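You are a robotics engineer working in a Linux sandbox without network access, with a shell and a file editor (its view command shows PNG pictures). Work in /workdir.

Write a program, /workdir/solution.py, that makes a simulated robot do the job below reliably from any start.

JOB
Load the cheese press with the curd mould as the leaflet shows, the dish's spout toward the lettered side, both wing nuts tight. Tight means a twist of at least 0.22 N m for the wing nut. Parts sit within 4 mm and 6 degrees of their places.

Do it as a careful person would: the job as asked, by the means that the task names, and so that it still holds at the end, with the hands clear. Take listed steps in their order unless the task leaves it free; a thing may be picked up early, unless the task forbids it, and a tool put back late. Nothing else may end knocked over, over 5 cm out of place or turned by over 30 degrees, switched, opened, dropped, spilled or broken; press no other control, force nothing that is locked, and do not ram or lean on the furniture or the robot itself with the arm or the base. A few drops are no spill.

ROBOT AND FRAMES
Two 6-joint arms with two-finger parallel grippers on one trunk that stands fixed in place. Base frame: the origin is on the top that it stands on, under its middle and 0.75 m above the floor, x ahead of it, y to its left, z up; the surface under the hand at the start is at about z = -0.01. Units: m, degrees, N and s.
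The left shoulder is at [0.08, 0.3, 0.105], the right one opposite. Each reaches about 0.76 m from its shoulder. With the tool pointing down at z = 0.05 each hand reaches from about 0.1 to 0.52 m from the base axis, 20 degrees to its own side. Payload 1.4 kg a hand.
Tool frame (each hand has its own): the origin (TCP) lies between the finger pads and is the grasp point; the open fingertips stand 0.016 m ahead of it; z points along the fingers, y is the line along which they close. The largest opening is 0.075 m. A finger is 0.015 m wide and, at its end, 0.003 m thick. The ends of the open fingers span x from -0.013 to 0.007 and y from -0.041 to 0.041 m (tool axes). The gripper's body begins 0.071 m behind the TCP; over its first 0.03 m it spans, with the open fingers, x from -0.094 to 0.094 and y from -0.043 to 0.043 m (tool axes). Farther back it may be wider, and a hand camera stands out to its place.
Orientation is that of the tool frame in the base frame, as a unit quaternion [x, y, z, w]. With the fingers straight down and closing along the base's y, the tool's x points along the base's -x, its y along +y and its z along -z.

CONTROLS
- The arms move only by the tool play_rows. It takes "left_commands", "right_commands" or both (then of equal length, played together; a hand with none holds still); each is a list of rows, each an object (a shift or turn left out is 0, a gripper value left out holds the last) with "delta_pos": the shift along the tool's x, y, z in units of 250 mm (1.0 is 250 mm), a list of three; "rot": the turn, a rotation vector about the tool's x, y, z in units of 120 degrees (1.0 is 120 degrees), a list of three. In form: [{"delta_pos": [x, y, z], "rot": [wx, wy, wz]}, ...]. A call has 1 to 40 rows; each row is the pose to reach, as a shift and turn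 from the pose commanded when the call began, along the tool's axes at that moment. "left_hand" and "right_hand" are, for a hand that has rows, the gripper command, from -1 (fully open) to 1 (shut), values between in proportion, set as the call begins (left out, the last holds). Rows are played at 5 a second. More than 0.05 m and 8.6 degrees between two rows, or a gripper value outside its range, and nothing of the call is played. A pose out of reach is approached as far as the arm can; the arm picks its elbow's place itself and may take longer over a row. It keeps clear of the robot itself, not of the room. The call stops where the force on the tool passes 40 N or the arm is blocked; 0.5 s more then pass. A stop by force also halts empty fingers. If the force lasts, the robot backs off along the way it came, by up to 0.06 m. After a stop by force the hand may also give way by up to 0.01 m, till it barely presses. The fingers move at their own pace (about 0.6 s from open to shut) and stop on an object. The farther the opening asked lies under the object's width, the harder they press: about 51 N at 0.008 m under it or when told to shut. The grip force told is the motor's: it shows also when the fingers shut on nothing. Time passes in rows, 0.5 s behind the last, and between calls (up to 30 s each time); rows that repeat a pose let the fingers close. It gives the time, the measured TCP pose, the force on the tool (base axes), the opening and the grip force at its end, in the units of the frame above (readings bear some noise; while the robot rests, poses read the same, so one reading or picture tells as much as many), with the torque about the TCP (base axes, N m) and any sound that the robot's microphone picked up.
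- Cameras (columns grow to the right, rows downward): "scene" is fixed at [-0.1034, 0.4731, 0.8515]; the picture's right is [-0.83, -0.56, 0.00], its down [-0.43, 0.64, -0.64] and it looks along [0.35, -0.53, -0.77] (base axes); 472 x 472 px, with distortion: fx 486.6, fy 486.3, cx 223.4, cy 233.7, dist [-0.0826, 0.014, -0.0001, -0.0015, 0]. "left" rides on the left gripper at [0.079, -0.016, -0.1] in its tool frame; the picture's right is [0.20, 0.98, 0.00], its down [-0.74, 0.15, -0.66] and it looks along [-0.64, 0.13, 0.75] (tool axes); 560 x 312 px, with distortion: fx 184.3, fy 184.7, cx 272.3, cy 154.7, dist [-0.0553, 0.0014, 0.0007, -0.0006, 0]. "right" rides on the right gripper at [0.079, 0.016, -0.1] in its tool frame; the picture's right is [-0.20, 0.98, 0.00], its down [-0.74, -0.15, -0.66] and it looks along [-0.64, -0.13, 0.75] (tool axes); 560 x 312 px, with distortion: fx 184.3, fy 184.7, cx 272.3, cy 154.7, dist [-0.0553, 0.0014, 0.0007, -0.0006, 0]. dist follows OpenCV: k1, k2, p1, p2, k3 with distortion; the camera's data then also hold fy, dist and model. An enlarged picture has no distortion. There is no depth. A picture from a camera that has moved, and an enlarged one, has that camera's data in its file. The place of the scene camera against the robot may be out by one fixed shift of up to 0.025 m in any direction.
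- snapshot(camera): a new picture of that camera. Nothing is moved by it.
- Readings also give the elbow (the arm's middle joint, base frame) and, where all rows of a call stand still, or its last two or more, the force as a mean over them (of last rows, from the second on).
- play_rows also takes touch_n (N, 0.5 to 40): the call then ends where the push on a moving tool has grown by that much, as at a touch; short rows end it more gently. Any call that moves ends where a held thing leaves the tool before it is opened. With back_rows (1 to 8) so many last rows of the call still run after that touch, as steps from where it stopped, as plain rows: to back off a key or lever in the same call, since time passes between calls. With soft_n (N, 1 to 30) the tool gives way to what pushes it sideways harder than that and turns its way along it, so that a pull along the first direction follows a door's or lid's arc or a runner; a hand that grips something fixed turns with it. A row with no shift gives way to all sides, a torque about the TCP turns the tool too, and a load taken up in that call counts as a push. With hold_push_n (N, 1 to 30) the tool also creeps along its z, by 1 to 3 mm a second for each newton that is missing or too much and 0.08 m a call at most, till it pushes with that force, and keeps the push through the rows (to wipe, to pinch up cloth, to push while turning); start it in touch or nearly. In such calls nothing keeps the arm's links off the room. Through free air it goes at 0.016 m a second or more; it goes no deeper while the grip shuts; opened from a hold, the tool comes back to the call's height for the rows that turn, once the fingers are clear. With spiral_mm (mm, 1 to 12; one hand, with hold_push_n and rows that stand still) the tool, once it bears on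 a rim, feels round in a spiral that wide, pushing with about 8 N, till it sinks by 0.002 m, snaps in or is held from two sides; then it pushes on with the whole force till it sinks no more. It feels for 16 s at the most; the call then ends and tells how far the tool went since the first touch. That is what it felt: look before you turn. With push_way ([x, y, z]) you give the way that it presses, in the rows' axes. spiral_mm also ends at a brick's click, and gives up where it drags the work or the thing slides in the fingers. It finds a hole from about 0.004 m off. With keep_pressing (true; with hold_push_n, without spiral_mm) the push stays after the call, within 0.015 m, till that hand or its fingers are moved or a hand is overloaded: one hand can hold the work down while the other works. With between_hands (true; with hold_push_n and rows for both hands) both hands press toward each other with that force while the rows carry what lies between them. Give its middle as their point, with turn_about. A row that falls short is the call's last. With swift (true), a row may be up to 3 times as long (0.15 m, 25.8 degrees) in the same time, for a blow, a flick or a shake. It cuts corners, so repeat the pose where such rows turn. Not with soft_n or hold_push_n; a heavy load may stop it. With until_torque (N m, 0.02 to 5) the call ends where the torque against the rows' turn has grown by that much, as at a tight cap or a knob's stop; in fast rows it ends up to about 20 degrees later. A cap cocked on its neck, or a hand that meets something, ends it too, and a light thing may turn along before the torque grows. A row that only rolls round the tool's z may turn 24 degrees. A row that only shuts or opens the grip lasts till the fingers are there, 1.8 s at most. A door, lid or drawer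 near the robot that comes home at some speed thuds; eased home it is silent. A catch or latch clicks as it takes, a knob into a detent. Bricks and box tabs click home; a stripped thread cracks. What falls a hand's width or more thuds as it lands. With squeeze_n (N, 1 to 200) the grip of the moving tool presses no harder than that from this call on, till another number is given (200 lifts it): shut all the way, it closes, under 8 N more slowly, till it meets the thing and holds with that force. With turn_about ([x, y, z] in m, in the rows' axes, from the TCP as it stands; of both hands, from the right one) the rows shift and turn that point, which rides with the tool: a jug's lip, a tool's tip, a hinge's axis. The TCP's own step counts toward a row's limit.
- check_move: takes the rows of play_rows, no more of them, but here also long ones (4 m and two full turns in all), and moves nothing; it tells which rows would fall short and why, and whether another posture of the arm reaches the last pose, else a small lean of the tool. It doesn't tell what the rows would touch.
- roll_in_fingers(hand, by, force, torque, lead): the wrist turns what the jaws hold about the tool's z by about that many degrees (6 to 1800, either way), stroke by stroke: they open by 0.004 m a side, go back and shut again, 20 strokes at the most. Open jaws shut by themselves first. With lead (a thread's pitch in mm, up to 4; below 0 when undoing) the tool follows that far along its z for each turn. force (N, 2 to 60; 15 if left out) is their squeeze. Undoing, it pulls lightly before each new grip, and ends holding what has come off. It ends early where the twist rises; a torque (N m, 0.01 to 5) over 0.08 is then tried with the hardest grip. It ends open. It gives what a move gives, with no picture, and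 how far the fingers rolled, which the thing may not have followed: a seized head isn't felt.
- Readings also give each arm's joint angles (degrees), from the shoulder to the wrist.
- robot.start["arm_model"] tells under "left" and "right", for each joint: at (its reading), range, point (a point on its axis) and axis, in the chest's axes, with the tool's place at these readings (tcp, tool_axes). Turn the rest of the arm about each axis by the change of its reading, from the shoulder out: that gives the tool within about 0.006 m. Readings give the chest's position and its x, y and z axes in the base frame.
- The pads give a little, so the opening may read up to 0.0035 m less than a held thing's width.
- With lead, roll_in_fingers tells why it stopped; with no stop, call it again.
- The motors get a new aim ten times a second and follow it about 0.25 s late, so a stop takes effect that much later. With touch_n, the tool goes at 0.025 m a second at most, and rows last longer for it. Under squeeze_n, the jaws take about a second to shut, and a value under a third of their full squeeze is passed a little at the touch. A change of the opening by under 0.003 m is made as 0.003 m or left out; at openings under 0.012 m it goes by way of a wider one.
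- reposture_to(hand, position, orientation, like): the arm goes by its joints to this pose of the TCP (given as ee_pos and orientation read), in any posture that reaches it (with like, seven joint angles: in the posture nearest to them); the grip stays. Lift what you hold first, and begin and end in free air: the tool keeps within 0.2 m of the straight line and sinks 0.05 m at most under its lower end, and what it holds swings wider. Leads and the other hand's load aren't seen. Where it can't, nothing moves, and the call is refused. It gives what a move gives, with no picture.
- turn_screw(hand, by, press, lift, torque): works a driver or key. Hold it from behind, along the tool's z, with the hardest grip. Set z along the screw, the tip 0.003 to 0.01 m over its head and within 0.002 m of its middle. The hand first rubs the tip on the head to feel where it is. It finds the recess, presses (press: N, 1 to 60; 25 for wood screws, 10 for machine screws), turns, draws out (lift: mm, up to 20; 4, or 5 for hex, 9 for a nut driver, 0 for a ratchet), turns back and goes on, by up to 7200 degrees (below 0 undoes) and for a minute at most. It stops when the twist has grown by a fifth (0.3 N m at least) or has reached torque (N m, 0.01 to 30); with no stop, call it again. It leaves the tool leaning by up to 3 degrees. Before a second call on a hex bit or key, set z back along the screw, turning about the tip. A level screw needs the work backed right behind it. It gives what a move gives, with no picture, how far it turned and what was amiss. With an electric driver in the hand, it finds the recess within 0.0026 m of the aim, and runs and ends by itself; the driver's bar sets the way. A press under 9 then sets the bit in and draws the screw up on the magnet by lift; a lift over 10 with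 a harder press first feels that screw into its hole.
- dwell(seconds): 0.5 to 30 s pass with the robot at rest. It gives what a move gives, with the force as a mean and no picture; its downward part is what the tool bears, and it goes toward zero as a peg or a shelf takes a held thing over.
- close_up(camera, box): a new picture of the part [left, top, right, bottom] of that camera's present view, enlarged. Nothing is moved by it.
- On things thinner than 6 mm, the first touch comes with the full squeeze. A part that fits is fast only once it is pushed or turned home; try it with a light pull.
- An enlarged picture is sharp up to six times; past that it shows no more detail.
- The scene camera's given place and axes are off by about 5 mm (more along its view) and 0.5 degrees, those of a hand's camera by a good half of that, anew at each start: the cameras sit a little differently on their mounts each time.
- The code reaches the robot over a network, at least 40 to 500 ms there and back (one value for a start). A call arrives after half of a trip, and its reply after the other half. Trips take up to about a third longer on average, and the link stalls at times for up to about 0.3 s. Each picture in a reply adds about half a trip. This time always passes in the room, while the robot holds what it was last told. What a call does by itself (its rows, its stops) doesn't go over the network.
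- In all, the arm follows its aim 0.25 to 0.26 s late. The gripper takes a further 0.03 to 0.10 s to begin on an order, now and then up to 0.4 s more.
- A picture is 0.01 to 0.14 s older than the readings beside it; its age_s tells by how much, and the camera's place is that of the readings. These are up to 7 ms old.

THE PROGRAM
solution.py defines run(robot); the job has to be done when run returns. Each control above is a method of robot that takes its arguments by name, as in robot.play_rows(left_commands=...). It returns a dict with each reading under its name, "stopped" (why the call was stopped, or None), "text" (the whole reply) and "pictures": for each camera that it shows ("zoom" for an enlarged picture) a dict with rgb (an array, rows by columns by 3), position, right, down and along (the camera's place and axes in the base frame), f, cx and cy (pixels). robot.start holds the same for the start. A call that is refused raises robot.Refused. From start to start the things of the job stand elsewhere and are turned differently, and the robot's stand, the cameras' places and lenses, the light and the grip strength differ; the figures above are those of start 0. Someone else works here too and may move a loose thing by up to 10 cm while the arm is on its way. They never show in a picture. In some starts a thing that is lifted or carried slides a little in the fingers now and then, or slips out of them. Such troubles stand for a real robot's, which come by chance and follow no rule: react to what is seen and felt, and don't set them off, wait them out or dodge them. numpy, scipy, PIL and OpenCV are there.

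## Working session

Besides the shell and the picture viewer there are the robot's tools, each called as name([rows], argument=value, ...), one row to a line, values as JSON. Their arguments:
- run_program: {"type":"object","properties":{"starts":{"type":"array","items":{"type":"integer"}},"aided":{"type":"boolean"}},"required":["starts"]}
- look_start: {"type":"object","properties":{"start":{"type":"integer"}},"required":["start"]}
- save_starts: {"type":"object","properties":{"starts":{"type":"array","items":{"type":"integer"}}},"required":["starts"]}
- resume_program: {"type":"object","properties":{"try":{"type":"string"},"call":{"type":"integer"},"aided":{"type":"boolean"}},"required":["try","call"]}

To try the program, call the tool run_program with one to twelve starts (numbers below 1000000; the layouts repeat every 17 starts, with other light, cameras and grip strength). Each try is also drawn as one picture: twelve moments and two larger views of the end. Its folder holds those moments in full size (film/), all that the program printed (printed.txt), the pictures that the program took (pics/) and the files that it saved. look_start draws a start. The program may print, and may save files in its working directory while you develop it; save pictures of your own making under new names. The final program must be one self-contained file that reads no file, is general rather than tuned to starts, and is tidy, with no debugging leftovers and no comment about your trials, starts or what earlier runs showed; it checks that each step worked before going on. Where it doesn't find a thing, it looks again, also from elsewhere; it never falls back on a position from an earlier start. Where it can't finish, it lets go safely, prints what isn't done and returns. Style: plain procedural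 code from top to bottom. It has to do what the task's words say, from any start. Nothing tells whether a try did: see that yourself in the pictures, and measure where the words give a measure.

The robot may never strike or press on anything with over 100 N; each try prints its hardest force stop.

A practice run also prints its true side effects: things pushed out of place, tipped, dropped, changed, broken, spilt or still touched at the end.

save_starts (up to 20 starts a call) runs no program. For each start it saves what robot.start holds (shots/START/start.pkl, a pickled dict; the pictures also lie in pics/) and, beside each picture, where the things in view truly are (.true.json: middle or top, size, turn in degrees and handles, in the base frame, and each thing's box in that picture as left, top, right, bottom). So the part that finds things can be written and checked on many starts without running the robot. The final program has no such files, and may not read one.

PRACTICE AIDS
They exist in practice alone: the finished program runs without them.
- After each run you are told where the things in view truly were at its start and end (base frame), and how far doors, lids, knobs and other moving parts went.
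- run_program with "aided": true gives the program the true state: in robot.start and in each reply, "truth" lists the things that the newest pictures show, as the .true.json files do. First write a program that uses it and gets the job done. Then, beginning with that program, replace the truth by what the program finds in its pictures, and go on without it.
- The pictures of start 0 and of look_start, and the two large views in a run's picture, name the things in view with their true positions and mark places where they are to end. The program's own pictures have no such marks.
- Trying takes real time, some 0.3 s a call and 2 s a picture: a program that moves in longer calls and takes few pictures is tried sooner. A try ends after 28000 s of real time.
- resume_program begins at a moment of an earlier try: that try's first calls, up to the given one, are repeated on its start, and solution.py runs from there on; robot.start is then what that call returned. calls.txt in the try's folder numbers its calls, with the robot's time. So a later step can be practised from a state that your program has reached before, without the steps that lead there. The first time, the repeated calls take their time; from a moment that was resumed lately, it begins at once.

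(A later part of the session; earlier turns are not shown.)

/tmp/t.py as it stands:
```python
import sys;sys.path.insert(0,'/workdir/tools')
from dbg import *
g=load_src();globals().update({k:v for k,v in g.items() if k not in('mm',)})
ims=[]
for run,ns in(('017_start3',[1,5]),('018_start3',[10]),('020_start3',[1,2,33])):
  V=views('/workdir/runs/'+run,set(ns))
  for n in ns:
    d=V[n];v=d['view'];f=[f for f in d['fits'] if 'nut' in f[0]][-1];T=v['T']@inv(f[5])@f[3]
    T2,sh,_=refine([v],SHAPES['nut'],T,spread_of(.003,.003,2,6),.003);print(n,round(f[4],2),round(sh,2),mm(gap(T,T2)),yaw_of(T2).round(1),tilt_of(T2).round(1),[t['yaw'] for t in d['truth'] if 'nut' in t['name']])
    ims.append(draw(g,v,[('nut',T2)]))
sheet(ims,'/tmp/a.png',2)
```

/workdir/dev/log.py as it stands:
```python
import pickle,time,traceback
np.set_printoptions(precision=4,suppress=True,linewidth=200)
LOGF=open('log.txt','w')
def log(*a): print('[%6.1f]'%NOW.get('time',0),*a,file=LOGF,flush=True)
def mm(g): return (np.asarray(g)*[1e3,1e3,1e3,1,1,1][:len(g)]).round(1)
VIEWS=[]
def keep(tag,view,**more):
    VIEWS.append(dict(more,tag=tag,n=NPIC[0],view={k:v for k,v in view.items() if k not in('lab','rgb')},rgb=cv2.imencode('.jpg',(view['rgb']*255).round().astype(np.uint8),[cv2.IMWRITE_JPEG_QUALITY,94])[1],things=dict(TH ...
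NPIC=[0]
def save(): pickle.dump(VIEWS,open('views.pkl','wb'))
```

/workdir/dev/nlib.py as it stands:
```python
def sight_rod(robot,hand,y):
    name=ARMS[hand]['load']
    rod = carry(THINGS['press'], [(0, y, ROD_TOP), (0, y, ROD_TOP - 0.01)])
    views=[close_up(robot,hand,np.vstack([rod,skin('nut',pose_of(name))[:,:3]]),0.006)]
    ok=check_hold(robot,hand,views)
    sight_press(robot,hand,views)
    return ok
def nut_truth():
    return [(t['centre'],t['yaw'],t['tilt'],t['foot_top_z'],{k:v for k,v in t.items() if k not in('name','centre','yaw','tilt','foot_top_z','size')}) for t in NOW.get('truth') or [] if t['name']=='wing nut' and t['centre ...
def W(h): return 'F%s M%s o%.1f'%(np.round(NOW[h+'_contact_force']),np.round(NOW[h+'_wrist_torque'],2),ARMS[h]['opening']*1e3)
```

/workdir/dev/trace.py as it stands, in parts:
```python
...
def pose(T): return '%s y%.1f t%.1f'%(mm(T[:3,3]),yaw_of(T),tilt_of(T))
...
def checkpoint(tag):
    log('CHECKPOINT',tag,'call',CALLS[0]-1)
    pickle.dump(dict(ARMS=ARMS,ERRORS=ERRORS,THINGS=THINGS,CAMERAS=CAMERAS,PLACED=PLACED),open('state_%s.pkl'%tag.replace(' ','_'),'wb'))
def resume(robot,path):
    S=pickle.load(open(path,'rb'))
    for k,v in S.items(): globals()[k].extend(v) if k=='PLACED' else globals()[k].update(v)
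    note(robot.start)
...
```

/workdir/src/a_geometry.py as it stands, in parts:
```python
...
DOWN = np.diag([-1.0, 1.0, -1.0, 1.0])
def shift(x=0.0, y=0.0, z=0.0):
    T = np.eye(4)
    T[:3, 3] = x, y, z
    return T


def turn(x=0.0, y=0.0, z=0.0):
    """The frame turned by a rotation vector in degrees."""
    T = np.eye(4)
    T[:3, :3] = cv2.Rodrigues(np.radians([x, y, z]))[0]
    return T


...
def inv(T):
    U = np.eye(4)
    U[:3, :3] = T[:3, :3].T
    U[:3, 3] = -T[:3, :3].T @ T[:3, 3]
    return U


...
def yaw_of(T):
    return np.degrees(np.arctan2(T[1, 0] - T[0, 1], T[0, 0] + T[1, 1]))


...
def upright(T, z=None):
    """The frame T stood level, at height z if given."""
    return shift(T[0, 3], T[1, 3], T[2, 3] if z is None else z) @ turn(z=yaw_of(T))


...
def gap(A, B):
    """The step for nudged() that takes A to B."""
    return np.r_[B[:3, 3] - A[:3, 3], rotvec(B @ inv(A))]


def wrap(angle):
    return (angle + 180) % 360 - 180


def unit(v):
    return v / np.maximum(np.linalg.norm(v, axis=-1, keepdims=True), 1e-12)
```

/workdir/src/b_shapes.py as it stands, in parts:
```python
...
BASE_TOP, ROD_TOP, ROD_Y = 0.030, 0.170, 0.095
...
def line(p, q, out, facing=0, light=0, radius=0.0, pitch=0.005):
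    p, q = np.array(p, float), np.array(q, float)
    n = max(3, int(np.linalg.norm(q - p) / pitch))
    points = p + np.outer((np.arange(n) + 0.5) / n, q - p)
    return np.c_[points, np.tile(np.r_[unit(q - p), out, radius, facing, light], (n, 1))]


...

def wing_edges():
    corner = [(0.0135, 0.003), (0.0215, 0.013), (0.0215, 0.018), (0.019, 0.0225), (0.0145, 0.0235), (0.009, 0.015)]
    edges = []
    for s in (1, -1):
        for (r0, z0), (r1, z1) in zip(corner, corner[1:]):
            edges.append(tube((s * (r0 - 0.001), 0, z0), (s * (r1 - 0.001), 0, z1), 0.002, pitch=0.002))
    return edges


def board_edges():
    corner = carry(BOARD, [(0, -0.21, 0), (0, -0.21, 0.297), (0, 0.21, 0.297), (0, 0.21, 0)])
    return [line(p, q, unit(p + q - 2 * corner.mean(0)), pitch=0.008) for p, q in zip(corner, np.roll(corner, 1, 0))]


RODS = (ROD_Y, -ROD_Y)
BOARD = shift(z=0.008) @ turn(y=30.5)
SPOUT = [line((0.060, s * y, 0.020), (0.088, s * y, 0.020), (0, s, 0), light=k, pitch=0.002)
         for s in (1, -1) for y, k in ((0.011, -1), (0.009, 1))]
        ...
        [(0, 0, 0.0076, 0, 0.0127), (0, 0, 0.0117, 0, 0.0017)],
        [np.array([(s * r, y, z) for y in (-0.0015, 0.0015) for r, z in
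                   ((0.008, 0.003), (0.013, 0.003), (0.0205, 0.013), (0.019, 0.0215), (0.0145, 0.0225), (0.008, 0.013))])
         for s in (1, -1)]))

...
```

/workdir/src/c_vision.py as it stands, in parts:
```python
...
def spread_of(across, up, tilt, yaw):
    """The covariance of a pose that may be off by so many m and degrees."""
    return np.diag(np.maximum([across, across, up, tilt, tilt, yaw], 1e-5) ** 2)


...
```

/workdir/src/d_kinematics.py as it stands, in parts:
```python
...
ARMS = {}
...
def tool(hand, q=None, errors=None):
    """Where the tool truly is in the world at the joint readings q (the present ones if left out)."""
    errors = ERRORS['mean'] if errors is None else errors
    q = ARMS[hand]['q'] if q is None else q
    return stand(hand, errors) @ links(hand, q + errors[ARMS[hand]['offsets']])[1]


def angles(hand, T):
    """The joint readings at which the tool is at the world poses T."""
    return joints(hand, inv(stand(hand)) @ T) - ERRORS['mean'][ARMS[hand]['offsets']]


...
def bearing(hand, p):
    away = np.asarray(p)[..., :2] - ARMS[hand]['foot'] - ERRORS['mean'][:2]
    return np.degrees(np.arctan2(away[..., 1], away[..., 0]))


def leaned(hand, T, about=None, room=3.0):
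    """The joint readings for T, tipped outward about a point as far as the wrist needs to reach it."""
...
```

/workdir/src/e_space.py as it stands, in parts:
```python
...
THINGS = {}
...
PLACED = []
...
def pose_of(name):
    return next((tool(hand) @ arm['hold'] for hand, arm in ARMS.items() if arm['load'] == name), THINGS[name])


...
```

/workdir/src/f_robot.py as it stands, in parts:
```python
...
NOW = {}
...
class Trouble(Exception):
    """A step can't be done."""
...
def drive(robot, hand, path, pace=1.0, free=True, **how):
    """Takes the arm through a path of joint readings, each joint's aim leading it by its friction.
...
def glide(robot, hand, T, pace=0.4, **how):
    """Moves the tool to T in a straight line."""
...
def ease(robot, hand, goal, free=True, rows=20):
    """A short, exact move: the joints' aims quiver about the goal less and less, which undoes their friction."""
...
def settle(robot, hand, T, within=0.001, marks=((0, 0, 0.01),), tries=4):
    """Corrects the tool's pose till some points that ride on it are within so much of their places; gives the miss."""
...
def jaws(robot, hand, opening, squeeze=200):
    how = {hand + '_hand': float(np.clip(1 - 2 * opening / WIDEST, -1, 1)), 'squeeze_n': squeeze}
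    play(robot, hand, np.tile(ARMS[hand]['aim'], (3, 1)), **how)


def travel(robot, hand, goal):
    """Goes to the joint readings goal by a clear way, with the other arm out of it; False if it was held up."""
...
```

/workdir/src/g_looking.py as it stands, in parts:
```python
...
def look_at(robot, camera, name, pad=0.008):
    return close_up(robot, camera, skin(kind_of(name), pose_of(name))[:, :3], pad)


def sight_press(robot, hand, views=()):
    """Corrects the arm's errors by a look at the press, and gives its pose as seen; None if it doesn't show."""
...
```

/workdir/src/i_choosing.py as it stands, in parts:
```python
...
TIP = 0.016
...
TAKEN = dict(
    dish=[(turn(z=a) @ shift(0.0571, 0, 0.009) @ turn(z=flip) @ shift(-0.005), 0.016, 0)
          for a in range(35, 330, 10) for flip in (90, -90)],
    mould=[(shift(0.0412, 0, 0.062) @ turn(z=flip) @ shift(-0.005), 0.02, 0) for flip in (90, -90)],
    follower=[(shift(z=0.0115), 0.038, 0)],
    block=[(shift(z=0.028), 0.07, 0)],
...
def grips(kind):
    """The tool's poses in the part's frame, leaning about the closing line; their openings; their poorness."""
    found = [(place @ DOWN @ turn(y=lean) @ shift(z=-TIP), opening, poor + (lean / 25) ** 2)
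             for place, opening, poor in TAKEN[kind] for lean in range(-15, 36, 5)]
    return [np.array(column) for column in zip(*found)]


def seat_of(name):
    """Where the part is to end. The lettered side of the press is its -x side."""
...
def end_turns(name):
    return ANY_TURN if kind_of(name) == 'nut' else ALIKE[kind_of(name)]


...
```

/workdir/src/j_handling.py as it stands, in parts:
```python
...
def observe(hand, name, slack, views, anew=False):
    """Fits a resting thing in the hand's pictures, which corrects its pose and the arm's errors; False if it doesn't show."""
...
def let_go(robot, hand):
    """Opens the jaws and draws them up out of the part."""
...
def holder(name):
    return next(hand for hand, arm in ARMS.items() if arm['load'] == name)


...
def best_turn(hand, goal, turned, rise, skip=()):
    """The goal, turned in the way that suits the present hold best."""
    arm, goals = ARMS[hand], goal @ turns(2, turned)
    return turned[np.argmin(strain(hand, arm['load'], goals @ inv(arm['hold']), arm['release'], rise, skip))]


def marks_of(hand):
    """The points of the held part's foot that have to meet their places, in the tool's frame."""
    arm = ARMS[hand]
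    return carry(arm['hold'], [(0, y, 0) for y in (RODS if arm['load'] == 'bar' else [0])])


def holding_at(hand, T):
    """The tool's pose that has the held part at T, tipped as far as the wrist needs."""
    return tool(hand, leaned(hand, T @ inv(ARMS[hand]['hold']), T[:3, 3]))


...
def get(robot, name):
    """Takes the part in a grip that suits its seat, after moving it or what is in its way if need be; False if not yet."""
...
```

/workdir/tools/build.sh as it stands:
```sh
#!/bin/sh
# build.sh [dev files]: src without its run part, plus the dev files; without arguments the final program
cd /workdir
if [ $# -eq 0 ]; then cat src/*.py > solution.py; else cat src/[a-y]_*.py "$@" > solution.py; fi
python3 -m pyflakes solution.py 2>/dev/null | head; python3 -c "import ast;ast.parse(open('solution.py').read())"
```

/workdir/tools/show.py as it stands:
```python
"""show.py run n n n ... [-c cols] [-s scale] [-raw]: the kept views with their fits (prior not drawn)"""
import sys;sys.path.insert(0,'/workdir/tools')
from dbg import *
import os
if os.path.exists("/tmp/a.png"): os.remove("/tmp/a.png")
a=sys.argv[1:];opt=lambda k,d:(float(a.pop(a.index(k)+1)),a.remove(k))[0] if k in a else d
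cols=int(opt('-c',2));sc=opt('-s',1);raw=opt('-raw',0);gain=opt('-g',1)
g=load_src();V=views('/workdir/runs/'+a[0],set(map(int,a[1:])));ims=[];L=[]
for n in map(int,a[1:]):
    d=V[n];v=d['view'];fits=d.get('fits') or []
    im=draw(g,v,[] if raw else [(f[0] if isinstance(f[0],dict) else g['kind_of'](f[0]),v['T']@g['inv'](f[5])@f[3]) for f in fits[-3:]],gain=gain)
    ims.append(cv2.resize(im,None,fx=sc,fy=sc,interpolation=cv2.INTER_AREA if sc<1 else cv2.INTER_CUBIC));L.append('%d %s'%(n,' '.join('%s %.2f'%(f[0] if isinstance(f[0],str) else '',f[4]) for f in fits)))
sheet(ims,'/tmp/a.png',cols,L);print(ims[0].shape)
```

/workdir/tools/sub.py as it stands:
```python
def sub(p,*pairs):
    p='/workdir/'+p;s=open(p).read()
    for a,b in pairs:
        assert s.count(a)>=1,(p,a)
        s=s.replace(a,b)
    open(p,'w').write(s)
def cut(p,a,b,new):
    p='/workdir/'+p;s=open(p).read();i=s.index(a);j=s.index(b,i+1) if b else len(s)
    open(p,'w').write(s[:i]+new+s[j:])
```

View /tmp/a.png

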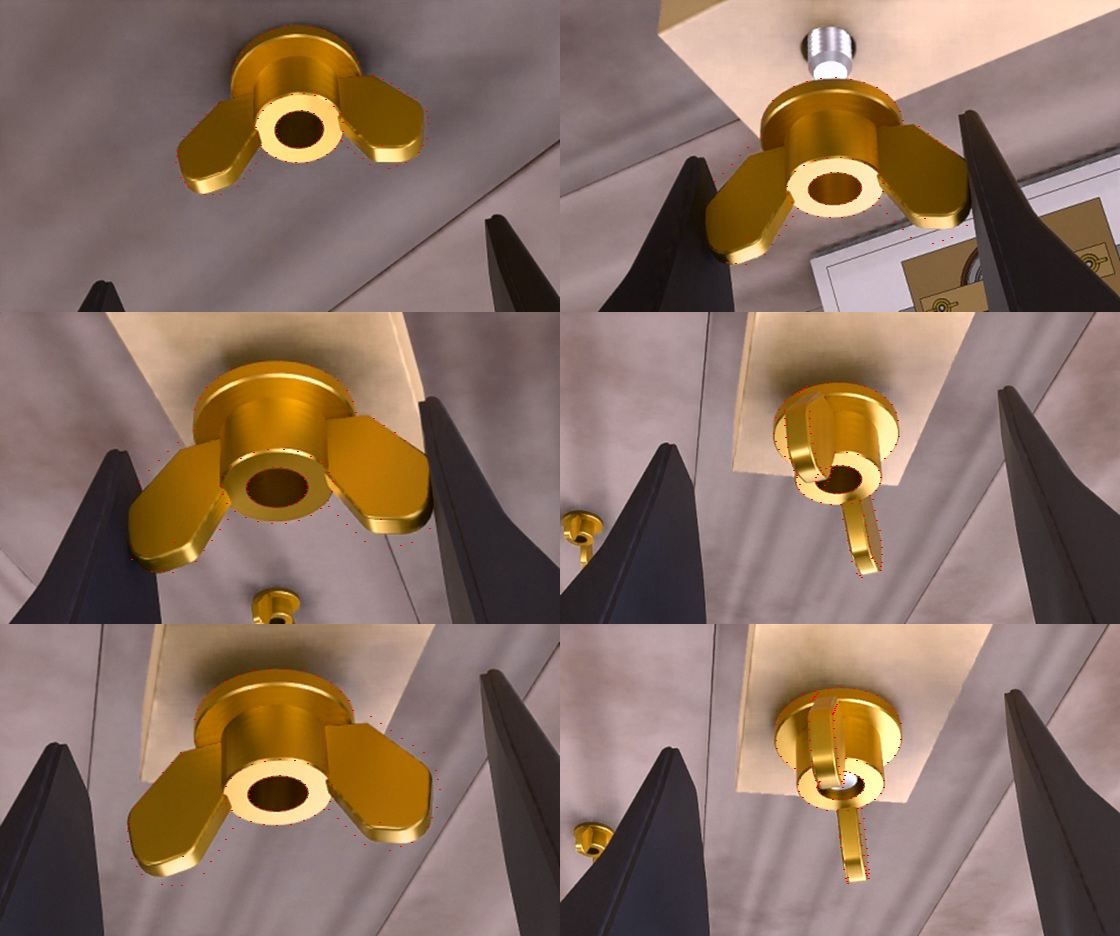

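```bash
cd /workdir && python3 - <<'EOF'
import sys;sys.path.insert(0,'/workdir/tools')
from sub import *
cut('src/b_shapes.py','def wing_edges','def board_edges','''def wing_edges():
    edges = []
    for s in (1, -1):
        for (r0, z0), (r1, z1) in zip(WING, WING[1:]):
            out = unit(np.array([s * (z1 - z0), 0, r0 - r1]))
            edges += [line((s * r0, y, z0), (s * r1, y, z1), out, pitch=0.002) for y in (0.0018, -0.0018)]
    return edges


''')
sub('src/b_shapes.py',("RODS = (ROD_Y, -ROD_Y)\n","RODS = (ROD_Y, -ROD_Y)\nWING = np.array([(8, 4), (13.8, 4), (21.2, 13), (21.1, 16.5), (19.3, 21.7), (17.3, 23.3), (12.6, 22.8), (8, 13.4)]) / 1000\n"),
("""[np.array([(s * r, y, z) for y in (-0.0015, 0.0015) for r, z in
                   ((0.008, 0.003), (0.013, 0.003), (0.0205, 0.013), (0.019, 0.0215), (0.0145, 0.0225), (0.008, 0.013))])
         for s in (1, -1)]))""","[np.array([(s * r, y, z) for y in (-0.0016, 0.0016) for r, z in 0.97 * WING + 0.0004]) for s in (1, -1)]))"))
EOF
python3 /tmp/t.py
```

```text
1 0.54 0.58 [-0.7  0.8  1.5 -0.5 -0.6  2.2] 50.0 0.4 [50.0, 103.0]
5 0.63 0.62 [-0.1  0.   0.  -0.2  0.6  4.1] 73.7 0.6 [74.0, 103.0]
10 0.53 0.51 [0.1 0.4 0.3 0.6 0.1 5. ] -4.2 1.9 [-4.0, 103.0]
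1 0.61 0.64 [ 0.1 -0.1 -0.1 -0.1  0.1 -0. ] -59.1 0.6 [-60.0, 103.0]
2 0.56 0.61 [-0.2  0.7  0.6 -0.1  0.1 -3.1] -157.1 0.4 [-156.0, 103.0]
33 0.59 0.56 [-0.1  0.6  0.3  1.3  0.1 -0.2] -68.8 1.1 [-71.0, 103.0]
```

View /tmp/a.png

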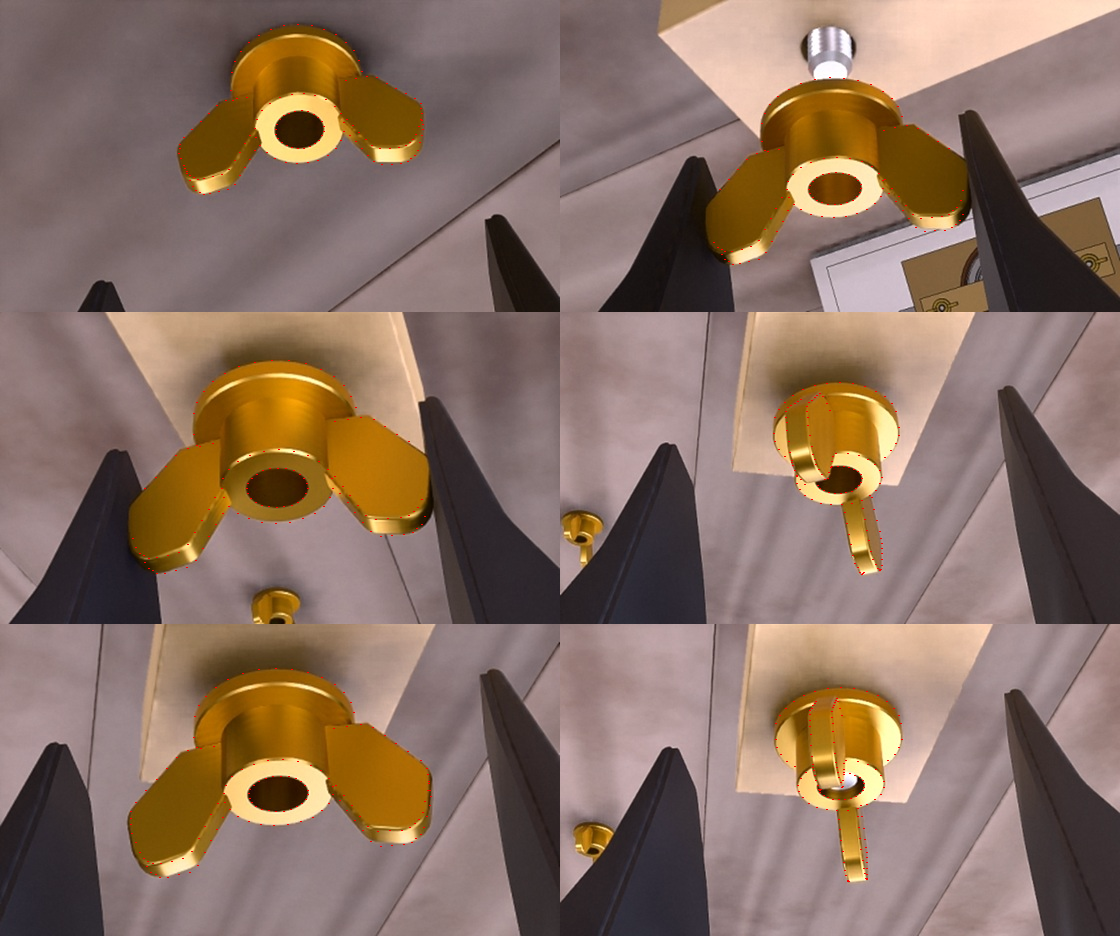

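```bash
cd /workdir && python3 - <<'EOF'
import sys;sys.path.insert(0,'/workdir/tools')
from sub import *
sub('src/i_choosing.py',("range(-15, 36, 5)","range(-30, 36, 5)"))
EOF
cat > dev/n4.py <<'EOF'
PITCH=0.00125
def look_nut(robot,hand,name,anew=False):
    v=[look_at(robot,hand,name,0.012)]
    sight_press(robot,hand,v)
    THINGS[name]=upright(THINGS[name]);THINGS[name][:2,3]=seat_of(name)[:2,3]
    ok=observe(hand,name,spread_of(0.0003,0.003,0.3,90 if anew else 4),v,anew)
    log('## look',ok,pose(inv(THINGS['press'])@THINGS[name]),nut_truth())
    return ok
def spin(robot,hand,name,degrees):
    N=THINGS[name];mid=bearing(hand,N[:3,3])
    first=yaw_of(N)-mid+90
    def at(a,up=0.0):
        b=np.radians(first-a)
        p=(0.0195*np.cos(b),0.016*np.sin(b),0.010+up-PITCH*a/360)
        T=shift(*N[:3,3])@turn(z=mid)@shift(*p)
        return leaned(hand,T@DOWN@turn(y=-18)@shift(z=-TIP),T[:3,3])
    jaws(robot,hand,0)
    drive(robot,hand,[at(0,.03)],0.6)
    drive(robot,hand,[at(0,.015),at(0)],0.4)
    log('## start',mm(gap(tool(hand,at(0)),tool(hand))))
    A=np.arange(22.5,degrees+70,22.5)
    for k in range(0,len(A),27):
        drive(robot,hand,[at(a) for a in A[k:k+27]],free=False)
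        log('## spun',A[k:k+27][-1],mm(gap(tool(hand,at(A[k:k+27][-1])),tool(hand))),W(hand));look_at(robot,hand,name,.012);log('##',nut_truth())
    drive(robot,hand,[at(A[-1]-40),at(A[-1]-40,.035)],0.5)
    THINGS[name]=N@shift(z=-PITCH*degrees/360)@turn(z=-degrees)
def curve(robot,hand,name,limit):
    G=shift(z=0.007)@DOWN@turn(y=-15)@shift(z=-TIP)
    axis=seat_of(name);mid=bearing(hand,axis[:3,3])
    def at(a,dz=0): return shift(*axis[:2,3],THINGS[name][2,3]+dz)@turn(z=mid+a)@G
    jaws(robot,hand,.06)
    travel(robot,hand,leaned(hand,at(0,.03)))
    look_nut(robot,hand,name,True)
    glide(robot,hand,at(0),.3)
    for k in range(14):
        look_nut(robot,hand,name)
        N=THINGS[name]
        now=wrap(yaw_of(tool(hand)@inv(G))-mid)
        start=(yaw_of(N)-mid+25)%90-25
        drive(robot,hand,[leaned(hand,at(a)) for a in np.linspace(now,start,12)],1.3)
        if np.abs(mm(gap(at(start),tool(hand)))).max()>6: raise Trouble('miss')
        jaws(robot,hand,0)
        y0=yaw_of(tool(hand)@inv(G));out=[];a=start
        while a>-45:
            step=30 if NOW[hand+'_wrist_torque'][2]<.16 and out else 5
            b=max(a-step,-45)
            ok=drive(robot,hand,[angles(hand,at(c,-.001)) for c in np.linspace(a,b,int(step/5)+1)[1:]],1.0,free=False,**(dict(until_torque=.3) if step>5 else {}))
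            a=wrap(yaw_of(tool(hand)@inv(G))-mid) if not ok else b
            out.append('%.0f:%.2f%s'%(wrap(y0-yaw_of(tool(hand)@inv(G))),NOW[hand+'_wrist_torque'][2],'' if ok else '!'))
            if NOW[hand+'_wrist_torque'][2]>limit: break
        log('## curve',ARMS[hand]['opening'],' '.join(out))
        THINGS[name]=N@turn(z=yaw_of(tool(hand)@inv(G))-y0)
        hard=NOW[hand+'_wrist_torque'][2]>limit
        jaws(robot,hand,.06)
        if hard: break
    glide(robot,hand,shift(z=.04)@tool(hand),.4)
    look_nut(robot,hand,name)
def run(robot):
    try:
        resume(robot,'/workdir/runs/018_start3/state_turned.pkl')
        name='second nut';hand=holder(name);arm=ARMS[hand]
        let_go(robot,hand);PLACED.append(name)
        look_nut(robot,hand,name)
        spin(robot,hand,name,5.5*360);look_nut(robot,hand,name,True)
        checkpoint('one')
        name='first nut'
        TAKEN['nut']=TAKEN['nut'][:1]
        for _ in range(3):
            if get(robot,name): break
        hand=holder(name)
        goal=seat_of(name)@turn(z=10+best_turn(hand, seat_of(name), end_turns(name), 0.006, ['mould']))
        travel(robot, hand, angles(hand, holding_at(hand, shift(z=0.03) @ goal)))
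        sight_rod(robot,hand,ROD_Y)
        for rise in (0.012,0.003):
            settle(robot,hand,holding_at(hand, shift(z=rise) @ goal),0.0008,marks_of(hand),2)
            sight_rod(robot,hand,ROD_Y)
            log('## nut vs goal',mm(gap(goal,pose_of(name))),ARMS[hand]['q'].round(1),nut_truth())
        ease(robot,hand,angles(hand,holding_at(hand,shift(z=-.005)@goal)),free=False)
        log('## down',mm(gap(goal,pose_of(name))),W(hand));sight_rod(robot,hand,ROD_Y);log('##',nut_truth())
        drive(robot,hand,[angles(hand,holding_at(hand,shift(z=-.005)@goal@turn(z=-a))) for a in range(5,31,5)],free=False)
        let_go(robot,hand);PLACED.append(name)
        look_nut(robot,hand,name)
        spin(robot,hand,name,5.3*360);look_nut(robot,hand,name,True)
        checkpoint('two')
        curve(robot,hand,name,.6)
        checkpoint('three')
        curve(robot,hand,'second nut',.6)
    except Exception: log(traceback.format_exc())
    save()
EOF
tools/build.sh dev/log.py dev/trace.py dev/nlib.py dev/n4.py
```

```text
(no output)
```

resume_program(try="018_start3", call=240, aided=true)

```text
start 3: the program ran to its end; ended at 1342 s after 330 calls; force stops 0; side effects: none; picture: runs/021_start3/film.png
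truly, at the start (base frame, m): whey dish middle [0.345, 0.063, 0.008], turned -79.0 degrees; curd mould middle [0.397, -0.259, 0.038], turned -1.0 degrees; follower plate middle [0.423, -0.554, 0.012], turned -107.0 degrees; pressure block middle [0.381, -0.451, 0.023], turned 60.0 degrees; press bar middle [0.029, -0.546, 0.007], turned -89.0 degrees; wing nut middle [0.367, -0.7, 0.01], turned 50.0 degrees; wing nut middle [0.182, -0.682, 0.01], turned 103.0 degrees
truly, at the end (base frame, m): whey dish middle [0.253, -0.287, 0.036], turned -90.0 degrees; curd mould middle [0.269, -0.288, 0.069], turned 107.0 degrees; follower plate middle [0.27, -0.287, 0.097], turned -106.0 degrees; pressure block middle [0.27, -0.287, 0.116], turned 132.0 degrees; press bar middle [0.27, -0.288, 0.15], turned 90.0 degrees; wing nut middle [0.27, -0.382, 0.172], turned -65.0 degrees; wing nut middle [0.269, -0.192, 0.173], turned 162.0 degrees; cheese press leaflet middle [0.627, -0.33, 0.131], turned -90.0 degrees
```

```bash
cd /workdir && grep -E "##|STOP|SOUND|Error|line|best_grip|CHECK" runs/021_start3/log.txt | uniq | sed 's/, {}//g' | cut -c1-250
```

```text
[ 589.7] ## look True [ -0.  -95.2 167.4] y-4.4 t0.2 [([0.27, -0.382, 0.178], -4.0, 0, [0.166, 0.189])]
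[ 601.6] ## start [-2.3 -0.5  1.3 -0.1 -0.7  0.3]
[ 608.2] ## spun 607.5 [ 0.6  5.3  2.1  1.  -0.7  0.5] F[ 1. -1.  3.] M[ 0.06 -0.04  0.07] o0.0
[ 608.2] ## [([0.27, -0.382, 0.177], -148.0, 0, [0.166, 0.189])]
[ 615.6] ## spun 1215.0 [ 1.7 10.4  1.2  2.6 -1.2  0.7] F[4. 3. 3.] M[-0.01  0.08  0.01] o0.0
[ 615.6] ## [([0.27, -0.382, 0.177], 150.0, 0, [0.165, 0.188])]
[ 623.1] ## spun 1822.5 [ -2.7 -10.4   5.4  -3.4  -0.   -0.7] F[-5. -3.  1.] M[-0.02  0.    0.05] o0.0
[ 623.1] ## [([0.27, -0.382, 0.177], 130.0, 0, [0.165, 0.188])]
[ 627.1] ## spun 2047.5 [17.   2.7  6.4  0.6 -4.8  0.5] F[ 5. -1.  3.] M[ 0.08 -0.01  0.05] o0.0
[ 627.1] ## [([0.27, -0.382, 0.177], 130.0, 0, [0.165, 0.188])]
[ 630.0] ## look False [  0.  -95.  160.5] y175.6 t0.0 [([0.27, -0.382, 0.177], 130.0, 0, [0.165, 0.188])]
[ 630.0] CHECKPOINT one call 18
[ 630.0] best_grip first nut 1.8 right b15
[ 669.6] ## nut vs goal [-0.2  1.2 12.5  0.3 -0.3 -0.1] [ 28.8 -12.8  97.1  77.4  86.7 -13. ] [([0.27, -0.382, 0.177], 130.0, 0, [0.165, 0.188]), ([0.268, -0.192, 0.192], -140.0, 0, [0.18, 0.204])]
[ 678.0] ## nut vs goal [-0.4  0.4  3.3  0.5 -0.3  0.2] [ 28.4 -13.1  99.6  75.8  86.5 -13.5] [([0.27, -0.382, 0.177], 130.0, 0, [0.165, 0.188]), ([0.268, -0.192, 0.183], -139.0, 0, [0.171, 0.194])]
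[ 685.0] ## down [ 1.1 -0.4 -1.8  0.3 -1.  -0.1] F[-1. -0. -0.] M[-0.02 -0.09  0.04] o14.4
[ 685.0] ## [([0.27, -0.382, 0.177], 130.0, 0, [0.165, 0.188]), ([0.269, -0.192, 0.178], -149.0, 0, [0.166, 0.189])]
[ 694.1] ## look True [ -0.   94.9 169.5] y180.0 t0.1 [([0.27, -0.382, 0.177], 130.0, 0, [0.165, 0.188]), ([0.269, -0.192, 0.178], -180.0, 0, [0.166, 0.189])]
[ 702.0] ## start [ 0.1 -0.8  1.2  0.1 -0.   0.2]
[ 708.7] ## spun 607.5 [-29.3  -4.5   0.7  -0.3   6.    0.7] F[-9. -1.  1.] M[-0.01 -0.02  0.  ] o0.0
[ 708.7] ## [([0.27, -0.382, 0.177], 130.0, 0, [0.165, 0.188]), ([0.269, -0.192, 0.177], 96.0, 0, [0.166, 0.189])]
[ 716.2] ## spun 1215.0 [ 0.3  1.6 -1.9  0.1  0.1  0.3] F[-2. -2. -4.] M[-0.03  0.1   0.02] o0.0
[ 716.2] ## [([0.27, -0.382, 0.177], 130.0, 0, [0.165, 0.188]), ([0.269, -0.192, 0.177], 65.0, 0, [0.166, 0.189])]
[ 723.6] ## spun 1822.5 [19.2 21.2  2.9  4.7 -3.2  0.9] F[8. 5. 1.] M[0.08 0.02 0.07] o0.0
[ 723.6] ## [([0.27, -0.382, 0.177], 130.0, 0, [0.165, 0.188]), ([0.269, -0.192, 0.177], -25.0, 0, [0.165, 0.189])]
[ 727.0] ## spun 1957.5 [ 7.   1.9  1.8 -0.1 -1.7 -0.2] F[-2. -3. -2.] M[-0.06 -0.06  0.  ] o0.0
[ 727.0] ## [([0.27, -0.382, 0.177], 130.0, 0, [0.165, 0.188]), ([0.269, -0.192, 0.177], -24.0, 0, [0.165, 0.189])]
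[ 730.1] ## look False [  0.   95.  162.9] y72.0 t0.0 [([0.27, -0.382, 0.177], 130.0, 0, [0.165, 0.188]), ([0.269, -0.192, 0.177], -13.0, 0, [0.166, 0.189])]
[ 730.1] CHECKPOINT two call 61
[ 736.7] ## look True [ -0.   95.2 169.4] y166.3 t0.3 [([0.27, -0.382, 0.177], 130.0, 0, [0.165, 0.188]), ([0.269, -0.192, 0.177], -13.0, 0, [0.166, 0.189])]
[ 740.5] ## look True [ -0.   95.2 169.8] y166.2 t0.2 [([0.27, -0.382, 0.177], 130.0, 0, [0.165, 0.188]), ([0.269, -0.192, 0.177], -13.0, 0, [0.166, 0.189])]
[ 757.1] ## curve 0.0422 4:0.06 34:0.09 64:0.08 94:0.04
[ 759.0] ## look True [  0.2  95.  167.6] y73.1 t0.1 [([0.27, -0.382, 0.177], 130.0, 0, [0.165, 0.188]), ([0.269, -0.192, 0.177], -107.0, 0, [0.165, 0.188])]
[ 778.4] ## curve 0.0148 5:0.10 34:0.08 64:0.09 91:0.08
[ 780.4] ## look True [  0.2  95.1 167. ] y-18.4 t0.1 [([0.27, -0.382, 0.177], 130.0, 0, [0.165, 0.188]), ([0.269, -0.192, 0.176], 162.0, 0, [0.165, 0.188])]
[ 799.5] ## curve 0.0422 5:0.10 35:0.10 64:0.07 90:0.10
[ 801.9] ## look True [  0.1  95.1 166.8] y-108.7 t0.1 [([0.27, -0.382, 0.177], 130.0, 0, [0.165, 0.188]), ([0.269, -0.192, 0.176], 72.0, 0, [0.165, 0.188])]
[ 820.5] ## curve 0.0148 5:0.07 34:0.05 64:0.11 89:0.06
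[ 822.3] ## look True [  0.1  95.1 166.2] y161.9 t0.1 [([0.27, -0.382, 0.177], 130.0, 0, [0.165, 0.188]), ([0.269, -0.192, 0.176], -18.0, 0, [0.164, 0.187])]
[ 840.8] ## curve 0.0422 5:0.07 34:0.10 64:0.12 90:0.04
[ 842.6] ## look True [  0.1  95.1 165.8] y71.4 t0.1 [([0.27, -0.382, 0.177], 130.0, 0, [0.165, 0.188]), ([0.269, -0.192, 0.176], -108.0, 0, [0.164, 0.187])]
[ 861.5] ## curve 0.0148 5:0.06 35:0.07 64:0.09 90:0.11
[ 863.3] ## look True [  0.1  95.1 165.5] y-18.1 t0.1 [([0.27, -0.382, 0.177], 130.0, 0, [0.165, 0.188]), ([0.269, -0.192, 0.175], 162.0, 0, [0.164, 0.187])]
[ 881.9] ## curve 0.0422 5:0.05 34:0.09 65:0.05 90:0.09
[ 883.8] ## look True [  0.1  95.1 165.1] y-108.5 t0.1 [([0.27, -0.382, 0.177], 130.0, 0, [0.165, 0.188]), ([0.269, -0.192, 0.175], 72.0, 0, [0.163, 0.186])]
[ 902.7] ## curve 0.0148 5:0.08 34:0.11 64:0.10 90:0.10
[ 904.7] ## look True [  0.1  95.1 164.7] y161.7 t0.1 [([0.27, -0.382, 0.177], 130.0, 0, [0.165, 0.188]), ([0.269, -0.192, 0.175], -18.0, 0, [0.163, 0.186])]
[ 923.4] ## curve 0.0422 4:0.04 34:0.11 64:0.12 89:0.10
[ 925.6] ## look True [  0.1  95.1 164.7] y71.8 t0.1 [([0.27, -0.382, 0.177], 130.0, 0, [0.165, 0.188]), ([0.269, -0.192, 0.174], -108.0, 0, [0.163, 0.186])]
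[ 944.8] ## curve 0.0148 5:0.06 34:0.09 65:0.09 90:0.09
[ 946.8] ## look True [  0.1  95.1 164.2] y-18.3 t0.1 [([0.27, -0.382, 0.177], 130.0, 0, [0.165, 0.188]), ([0.269, -0.192, 0.174], 162.0, 0, [0.162, 0.186])]
[ 965.8] ## curve 0.0422 5:0.04 34:0.12 64:0.06 90:0.08
[ 968.0] ## look True [  0.1  95.1 164. ] y-108.6 t0.1 [([0.27, -0.382, 0.177], 130.0, 0, [0.165, 0.188]), ([0.269, -0.192, 0.174], 71.0, 0, [0.162, 0.185])]
[ 987.0] ## curve 0.0148 5:0.09 34:0.12 65:0.07 90:0.09
[ 989.1] ## look True [  0.1  95.1 163.7] y161.6 t0.1 [([0.27, -0.382, 0.177], 130.0, 0, [0.165, 0.188]), ([0.269, -0.192, 0.173], -18.0, 0, [0.162, 0.185])]
[1008.2] ## curve 0.0422 5:0.06 34:0.07 65:0.11 90:0.10
[1010.0] ## look True [  0.1  95.1 163.6] y71.0 t0.1 [([0.27, -0.382, 0.177], 130.0, 0, [0.165, 0.188]), ([0.269, -0.192, 0.173], -109.0, 0, [0.161, 0.185])]
[1029.0] ## curve 0.0148 5:0.07 34:0.09 65:0.09 89:0.06
[1033.2] ## look True [  0.2  95.2 162.4] y-18.9 t0.2 [([0.27, -0.382, 0.177], 130.0, 0, [0.165, 0.188]), ([0.269, -0.192, 0.173], 162.0, 0, [0.161, 0.184])]
[1033.2] CHECKPOINT three call 195
[1041.0] ## look True [  0.3 -94.7 168.1] y-50.5 t0.2 [([0.27, -0.382, 0.177], 130.0, 0, [0.165, 0.188]), ([0.269, -0.192, 0.173], 162.0, 0, [0.161, 0.184])]
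[1044.8] ## look True [  0.3 -94.7 168. ] y-50.3 t0.2 [([0.27, -0.382, 0.177], 130.0, 0, [0.165, 0.188]), ([0.269, -0.192, 0.173], 162.0, 0, [0.161, 0.184])]
[1063.8] ## curve 0.0422 5:0.05 35:0.08 64:0.09 95:0.09 106:0.10
[1065.5] ## look True [  0.1 -95.  168. ] y-156.3 t0.1 [([0.27, -0.382, 0.176], 24.0, 0, [0.165, 0.188]), ([0.269, -0.192, 0.173], 162.0, 0, [0.161, 0.184])]
[1084.9] ## curve 0.0148 5:0.07 35:0.09 65:0.08 90:0.05
[1087.3] ## look True [  0.  -95.  168.1] y114.5 t0.1 [([0.27, -0.382, 0.176], -65.0, 0, [0.165, 0.188]), ([0.269, -0.192, 0.173], 162.0, 0, [0.161, 0.184])]
[1106.1] ## curve 0.0422 5:0.09 35:0.11 65:0.09 91:0.06
[1108.3] ## look True [  0.  -95.  167.8] y21.7 t0.1 [([0.27, -0.382, 0.176], -158.0, 0, [0.164, 0.187]), ([0.269, -0.192, 0.173], 162.0, 0, [0.161, 0.184])]
[1127.2] ## curve 0.0148 5:0.08 34:0.08 64:0.10 88:0.04
[1129.2] ## look True [  0.  -95.  167.4] y-65.4 t0.1 [([0.27, -0.382, 0.176], 115.0, 0, [0.164, 0.187]), ([0.269, -0.192, 0.173], 162.0, 0, [0.161, 0.184])]
[1148.0] ## curve 0.0422 5:0.03 34:0.08 65:0.05 91:0.08
[1149.8] ## look True [  0.  -95.  167.2] y-157.3 t0.1 [([0.27, -0.382, 0.175], 23.0, 0, [0.164, 0.187]), ([0.269, -0.192, 0.173], 162.0, 0, [0.161, 0.184])]
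[1169.2] ## curve 0.0148 5:0.07 35:0.07 65:0.04 89:0.11
[1171.2] ## look True [  0.  -95.  166.8] y114.5 t0.1 [([0.27, -0.382, 0.175], -66.0, 0, [0.163, 0.186]), ([0.269, -0.192, 0.173], 162.0, 0, [0.161, 0.184])]
[1189.7] ## curve 0.0422 5:0.11 35:0.06 65:0.09 91:0.07
[1191.5] ## look True [  0.  -95.  166.5] y22.8 t0.1 [([0.27, -0.382, 0.175], -157.0, 0, [0.163, 0.186]), ([0.269, -0.192, 0.173], 162.0, 0, [0.161, 0.184])]
[1210.9] ## curve 0.0148 5:0.10 35:0.08 64:0.08 89:0.08
[1213.2] ## look True [  0.  -95.  166.1] y-65.7 t0.1 [([0.27, -0.382, 0.174], 114.0, 0, [0.163, 0.186]), ([0.269, -0.192, 0.173], 162.0, 0, [0.161, 0.184])]
[1231.9] ## curve 0.0422 5:0.08 35:0.09 65:0.10 90:0.05
[1233.8] ## look True [  0.1 -95.  165.8] y-157.1 t0.1 [([0.27, -0.382, 0.174], 23.0, 0, [0.162, 0.186]), ([0.269, -0.192, 0.173], 162.0, 0, [0.161, 0.184])]
[1252.7] ## curve 0.0148 5:0.07 34:0.10 65:0.10 89:0.09
[1254.8] ## look True [  0.  -95.  165.4] y114.6 t0.1 [([0.27, -0.382, 0.174], -65.0, 0, [0.162, 0.185]), ([0.269, -0.192, 0.173], 162.0, 0, [0.161, 0.184])]
[1273.6] ## curve 0.0422 5:0.10 34:0.06 65:0.05 91:0.07
[1275.4] ## look True [  0. -95. 165.] y22.4 t0.1 [([0.27, -0.382, 0.173], -157.0, 0, [0.162, 0.185]), ([0.269, -0.192, 0.173], 162.0, 0, [0.161, 0.184])]
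[1294.3] ## curve 0.0148 4:0.08 34:0.09 64:0.09 88:0.09
[1296.4] ## look True [  0.  -95.  164.9] y-65.6 t0.1 [([0.27, -0.382, 0.173], 115.0, 0, [0.161, 0.185]), ([0.269, -0.192, 0.173], 162.0, 0, [0.161, 0.184])]
[1315.0] ## curve 0.0422 5:0.08 35:0.07 65:0.08 91:0.08
[1317.3] ## look True [  0.  -95.  164.7] y-157.0 t0.1 [([0.27, -0.382, 0.173], 23.0, 0, [0.161, 0.184]), ([0.269, -0.192, 0.173], 162.0, 0, [0.161, 0.184])]
[1336.0] ## curve 0.0148 5:0.09 34:0.09 65:0.09 89:0.06
[1340.0] ## look True [  0.1 -95.  162. ] y114.4 t0.1 [([0.27, -0.382, 0.172], -65.0, 0, [0.161, 0.184]), ([0.269, -0.192, 0.173], 162.0, 0, [0.161, 0.184])]
```

```bash
cd /workdir && grep -E "fit_part|best_fit" runs/021_start3/log.txt | head -24 | cut -c1-120; python3 tools/show.py 021_start3 2 3 4 5 21 22 23 24 25 -c 3 -s 0.7 -raw 1
```

```text
[ 589.7]  best_fit #1,0 press share 0.76 step [ 0.6  0.4  2.6  0.  -0.3  0. ]
[ 589.7]  fit_part #0 second nut share 0.46 step [ 0.1 -1.  -0.3 -0.1  0.1  5.1]
[ 630.0]  best_fit #7,6 press share 0.67 step [ 0.4 -0.7 -2.   0.1  0.2 -0.2]
[ 630.0]  fit_part #6 second nut share 0.14 step [ -0.    0.4   1.5  -0.4   0.1 140. ]
[ 639.9]   fit_part #8 first nut share 0.57 step [ 1.1 -3.7  2.5 -0.7  0.1  1.3]
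[ 643.4]   fit_part #9 first nut share 0.54 step [ 0.4  0.9  0.6 -0.1  0.  -0.3]
[ 653.3]   fit_part #10 first nut share 0.58 step [ 0.6 -1.9  0.3  0.4 -0.2 -0.8]
[ 665.8]  fit_part #11 first nut share 0.64 step [ 0.4  0.2 -0.4  0.2 -0.1  0. ]
[ 665.8]  best_fit #12,11 press share 0.66 step [-6.7  2.8 -2.9  0.1  1.1  0.7]
[ 669.6]  fit_part #13 first nut share 0.64 step [ 0.1  0.2 -0.2  0.1  0.  -0. ]
[ 669.6]  best_fit #14,13 press share 0.65 step [-0.3 -0.8 -0.2 -0.2  0.1 -0.1]
[ 678.0]  fit_part #15 first nut share 0.63 step [-0.  -0.   0.1  0.3 -0.3  0. ]
[ 678.0]  best_fit #16,15 press share 0.66 step [-0.1 -0.8 -0.1 -0.1  0.  -0.1]
[ 685.0]  fit_part #17 first nut share 0.35 step [ 0.2  0.4  0.   4.4  1.1 -2. ]
[ 685.0]  best_fit #18,17 press share 0.67 step [ 0.3 -0.3 -0.1 -0.  -0.  -0.1]
[ 694.1]  best_fit #20,19 press share 0.72 step [ 1.2 -1.5 -1.9  0.1 -0.1 -0.6]
[ 694.1]  fit_part #19 first nut share 0.66 step [-0.3 -0.3  1.6  0.1 -0.1 -9.8]
[ 730.1]  best_fit #26,25 press share 0.66 step [ 1.3  3.1 -0.6  0.5 -0.1  0.3]
[ 730.1]  fit_part #25 first nut share 0.13 step [-0.  -0.1  1.9 -0.   0.  99.8]
[ 736.7]  best_fit #28,27 press share 0.65 step [-2.9 -1.7  0.1 -0.2  0.2 -0.1]
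[ 736.7]  fit_part #27 first nut share 0.68 step [-0.3  0.5  6.5 -0.1 -0.3 94.3]
[ 740.5]  best_fit #30,29 press share 0.67 step [ 0.4  0.7  0.4 -0.  -0.   0.3]
[ 740.5]  fit_part #29 first nut share 0.68 step [-0.1  0.4  0.4  0.1 -0.2 -0.1]
[ 759.0]  best_fit #32,31 press share 0.63 step [ 0.9  0.2  2.   0.3 -0.4  0.1]
(218, 392, 3)
```

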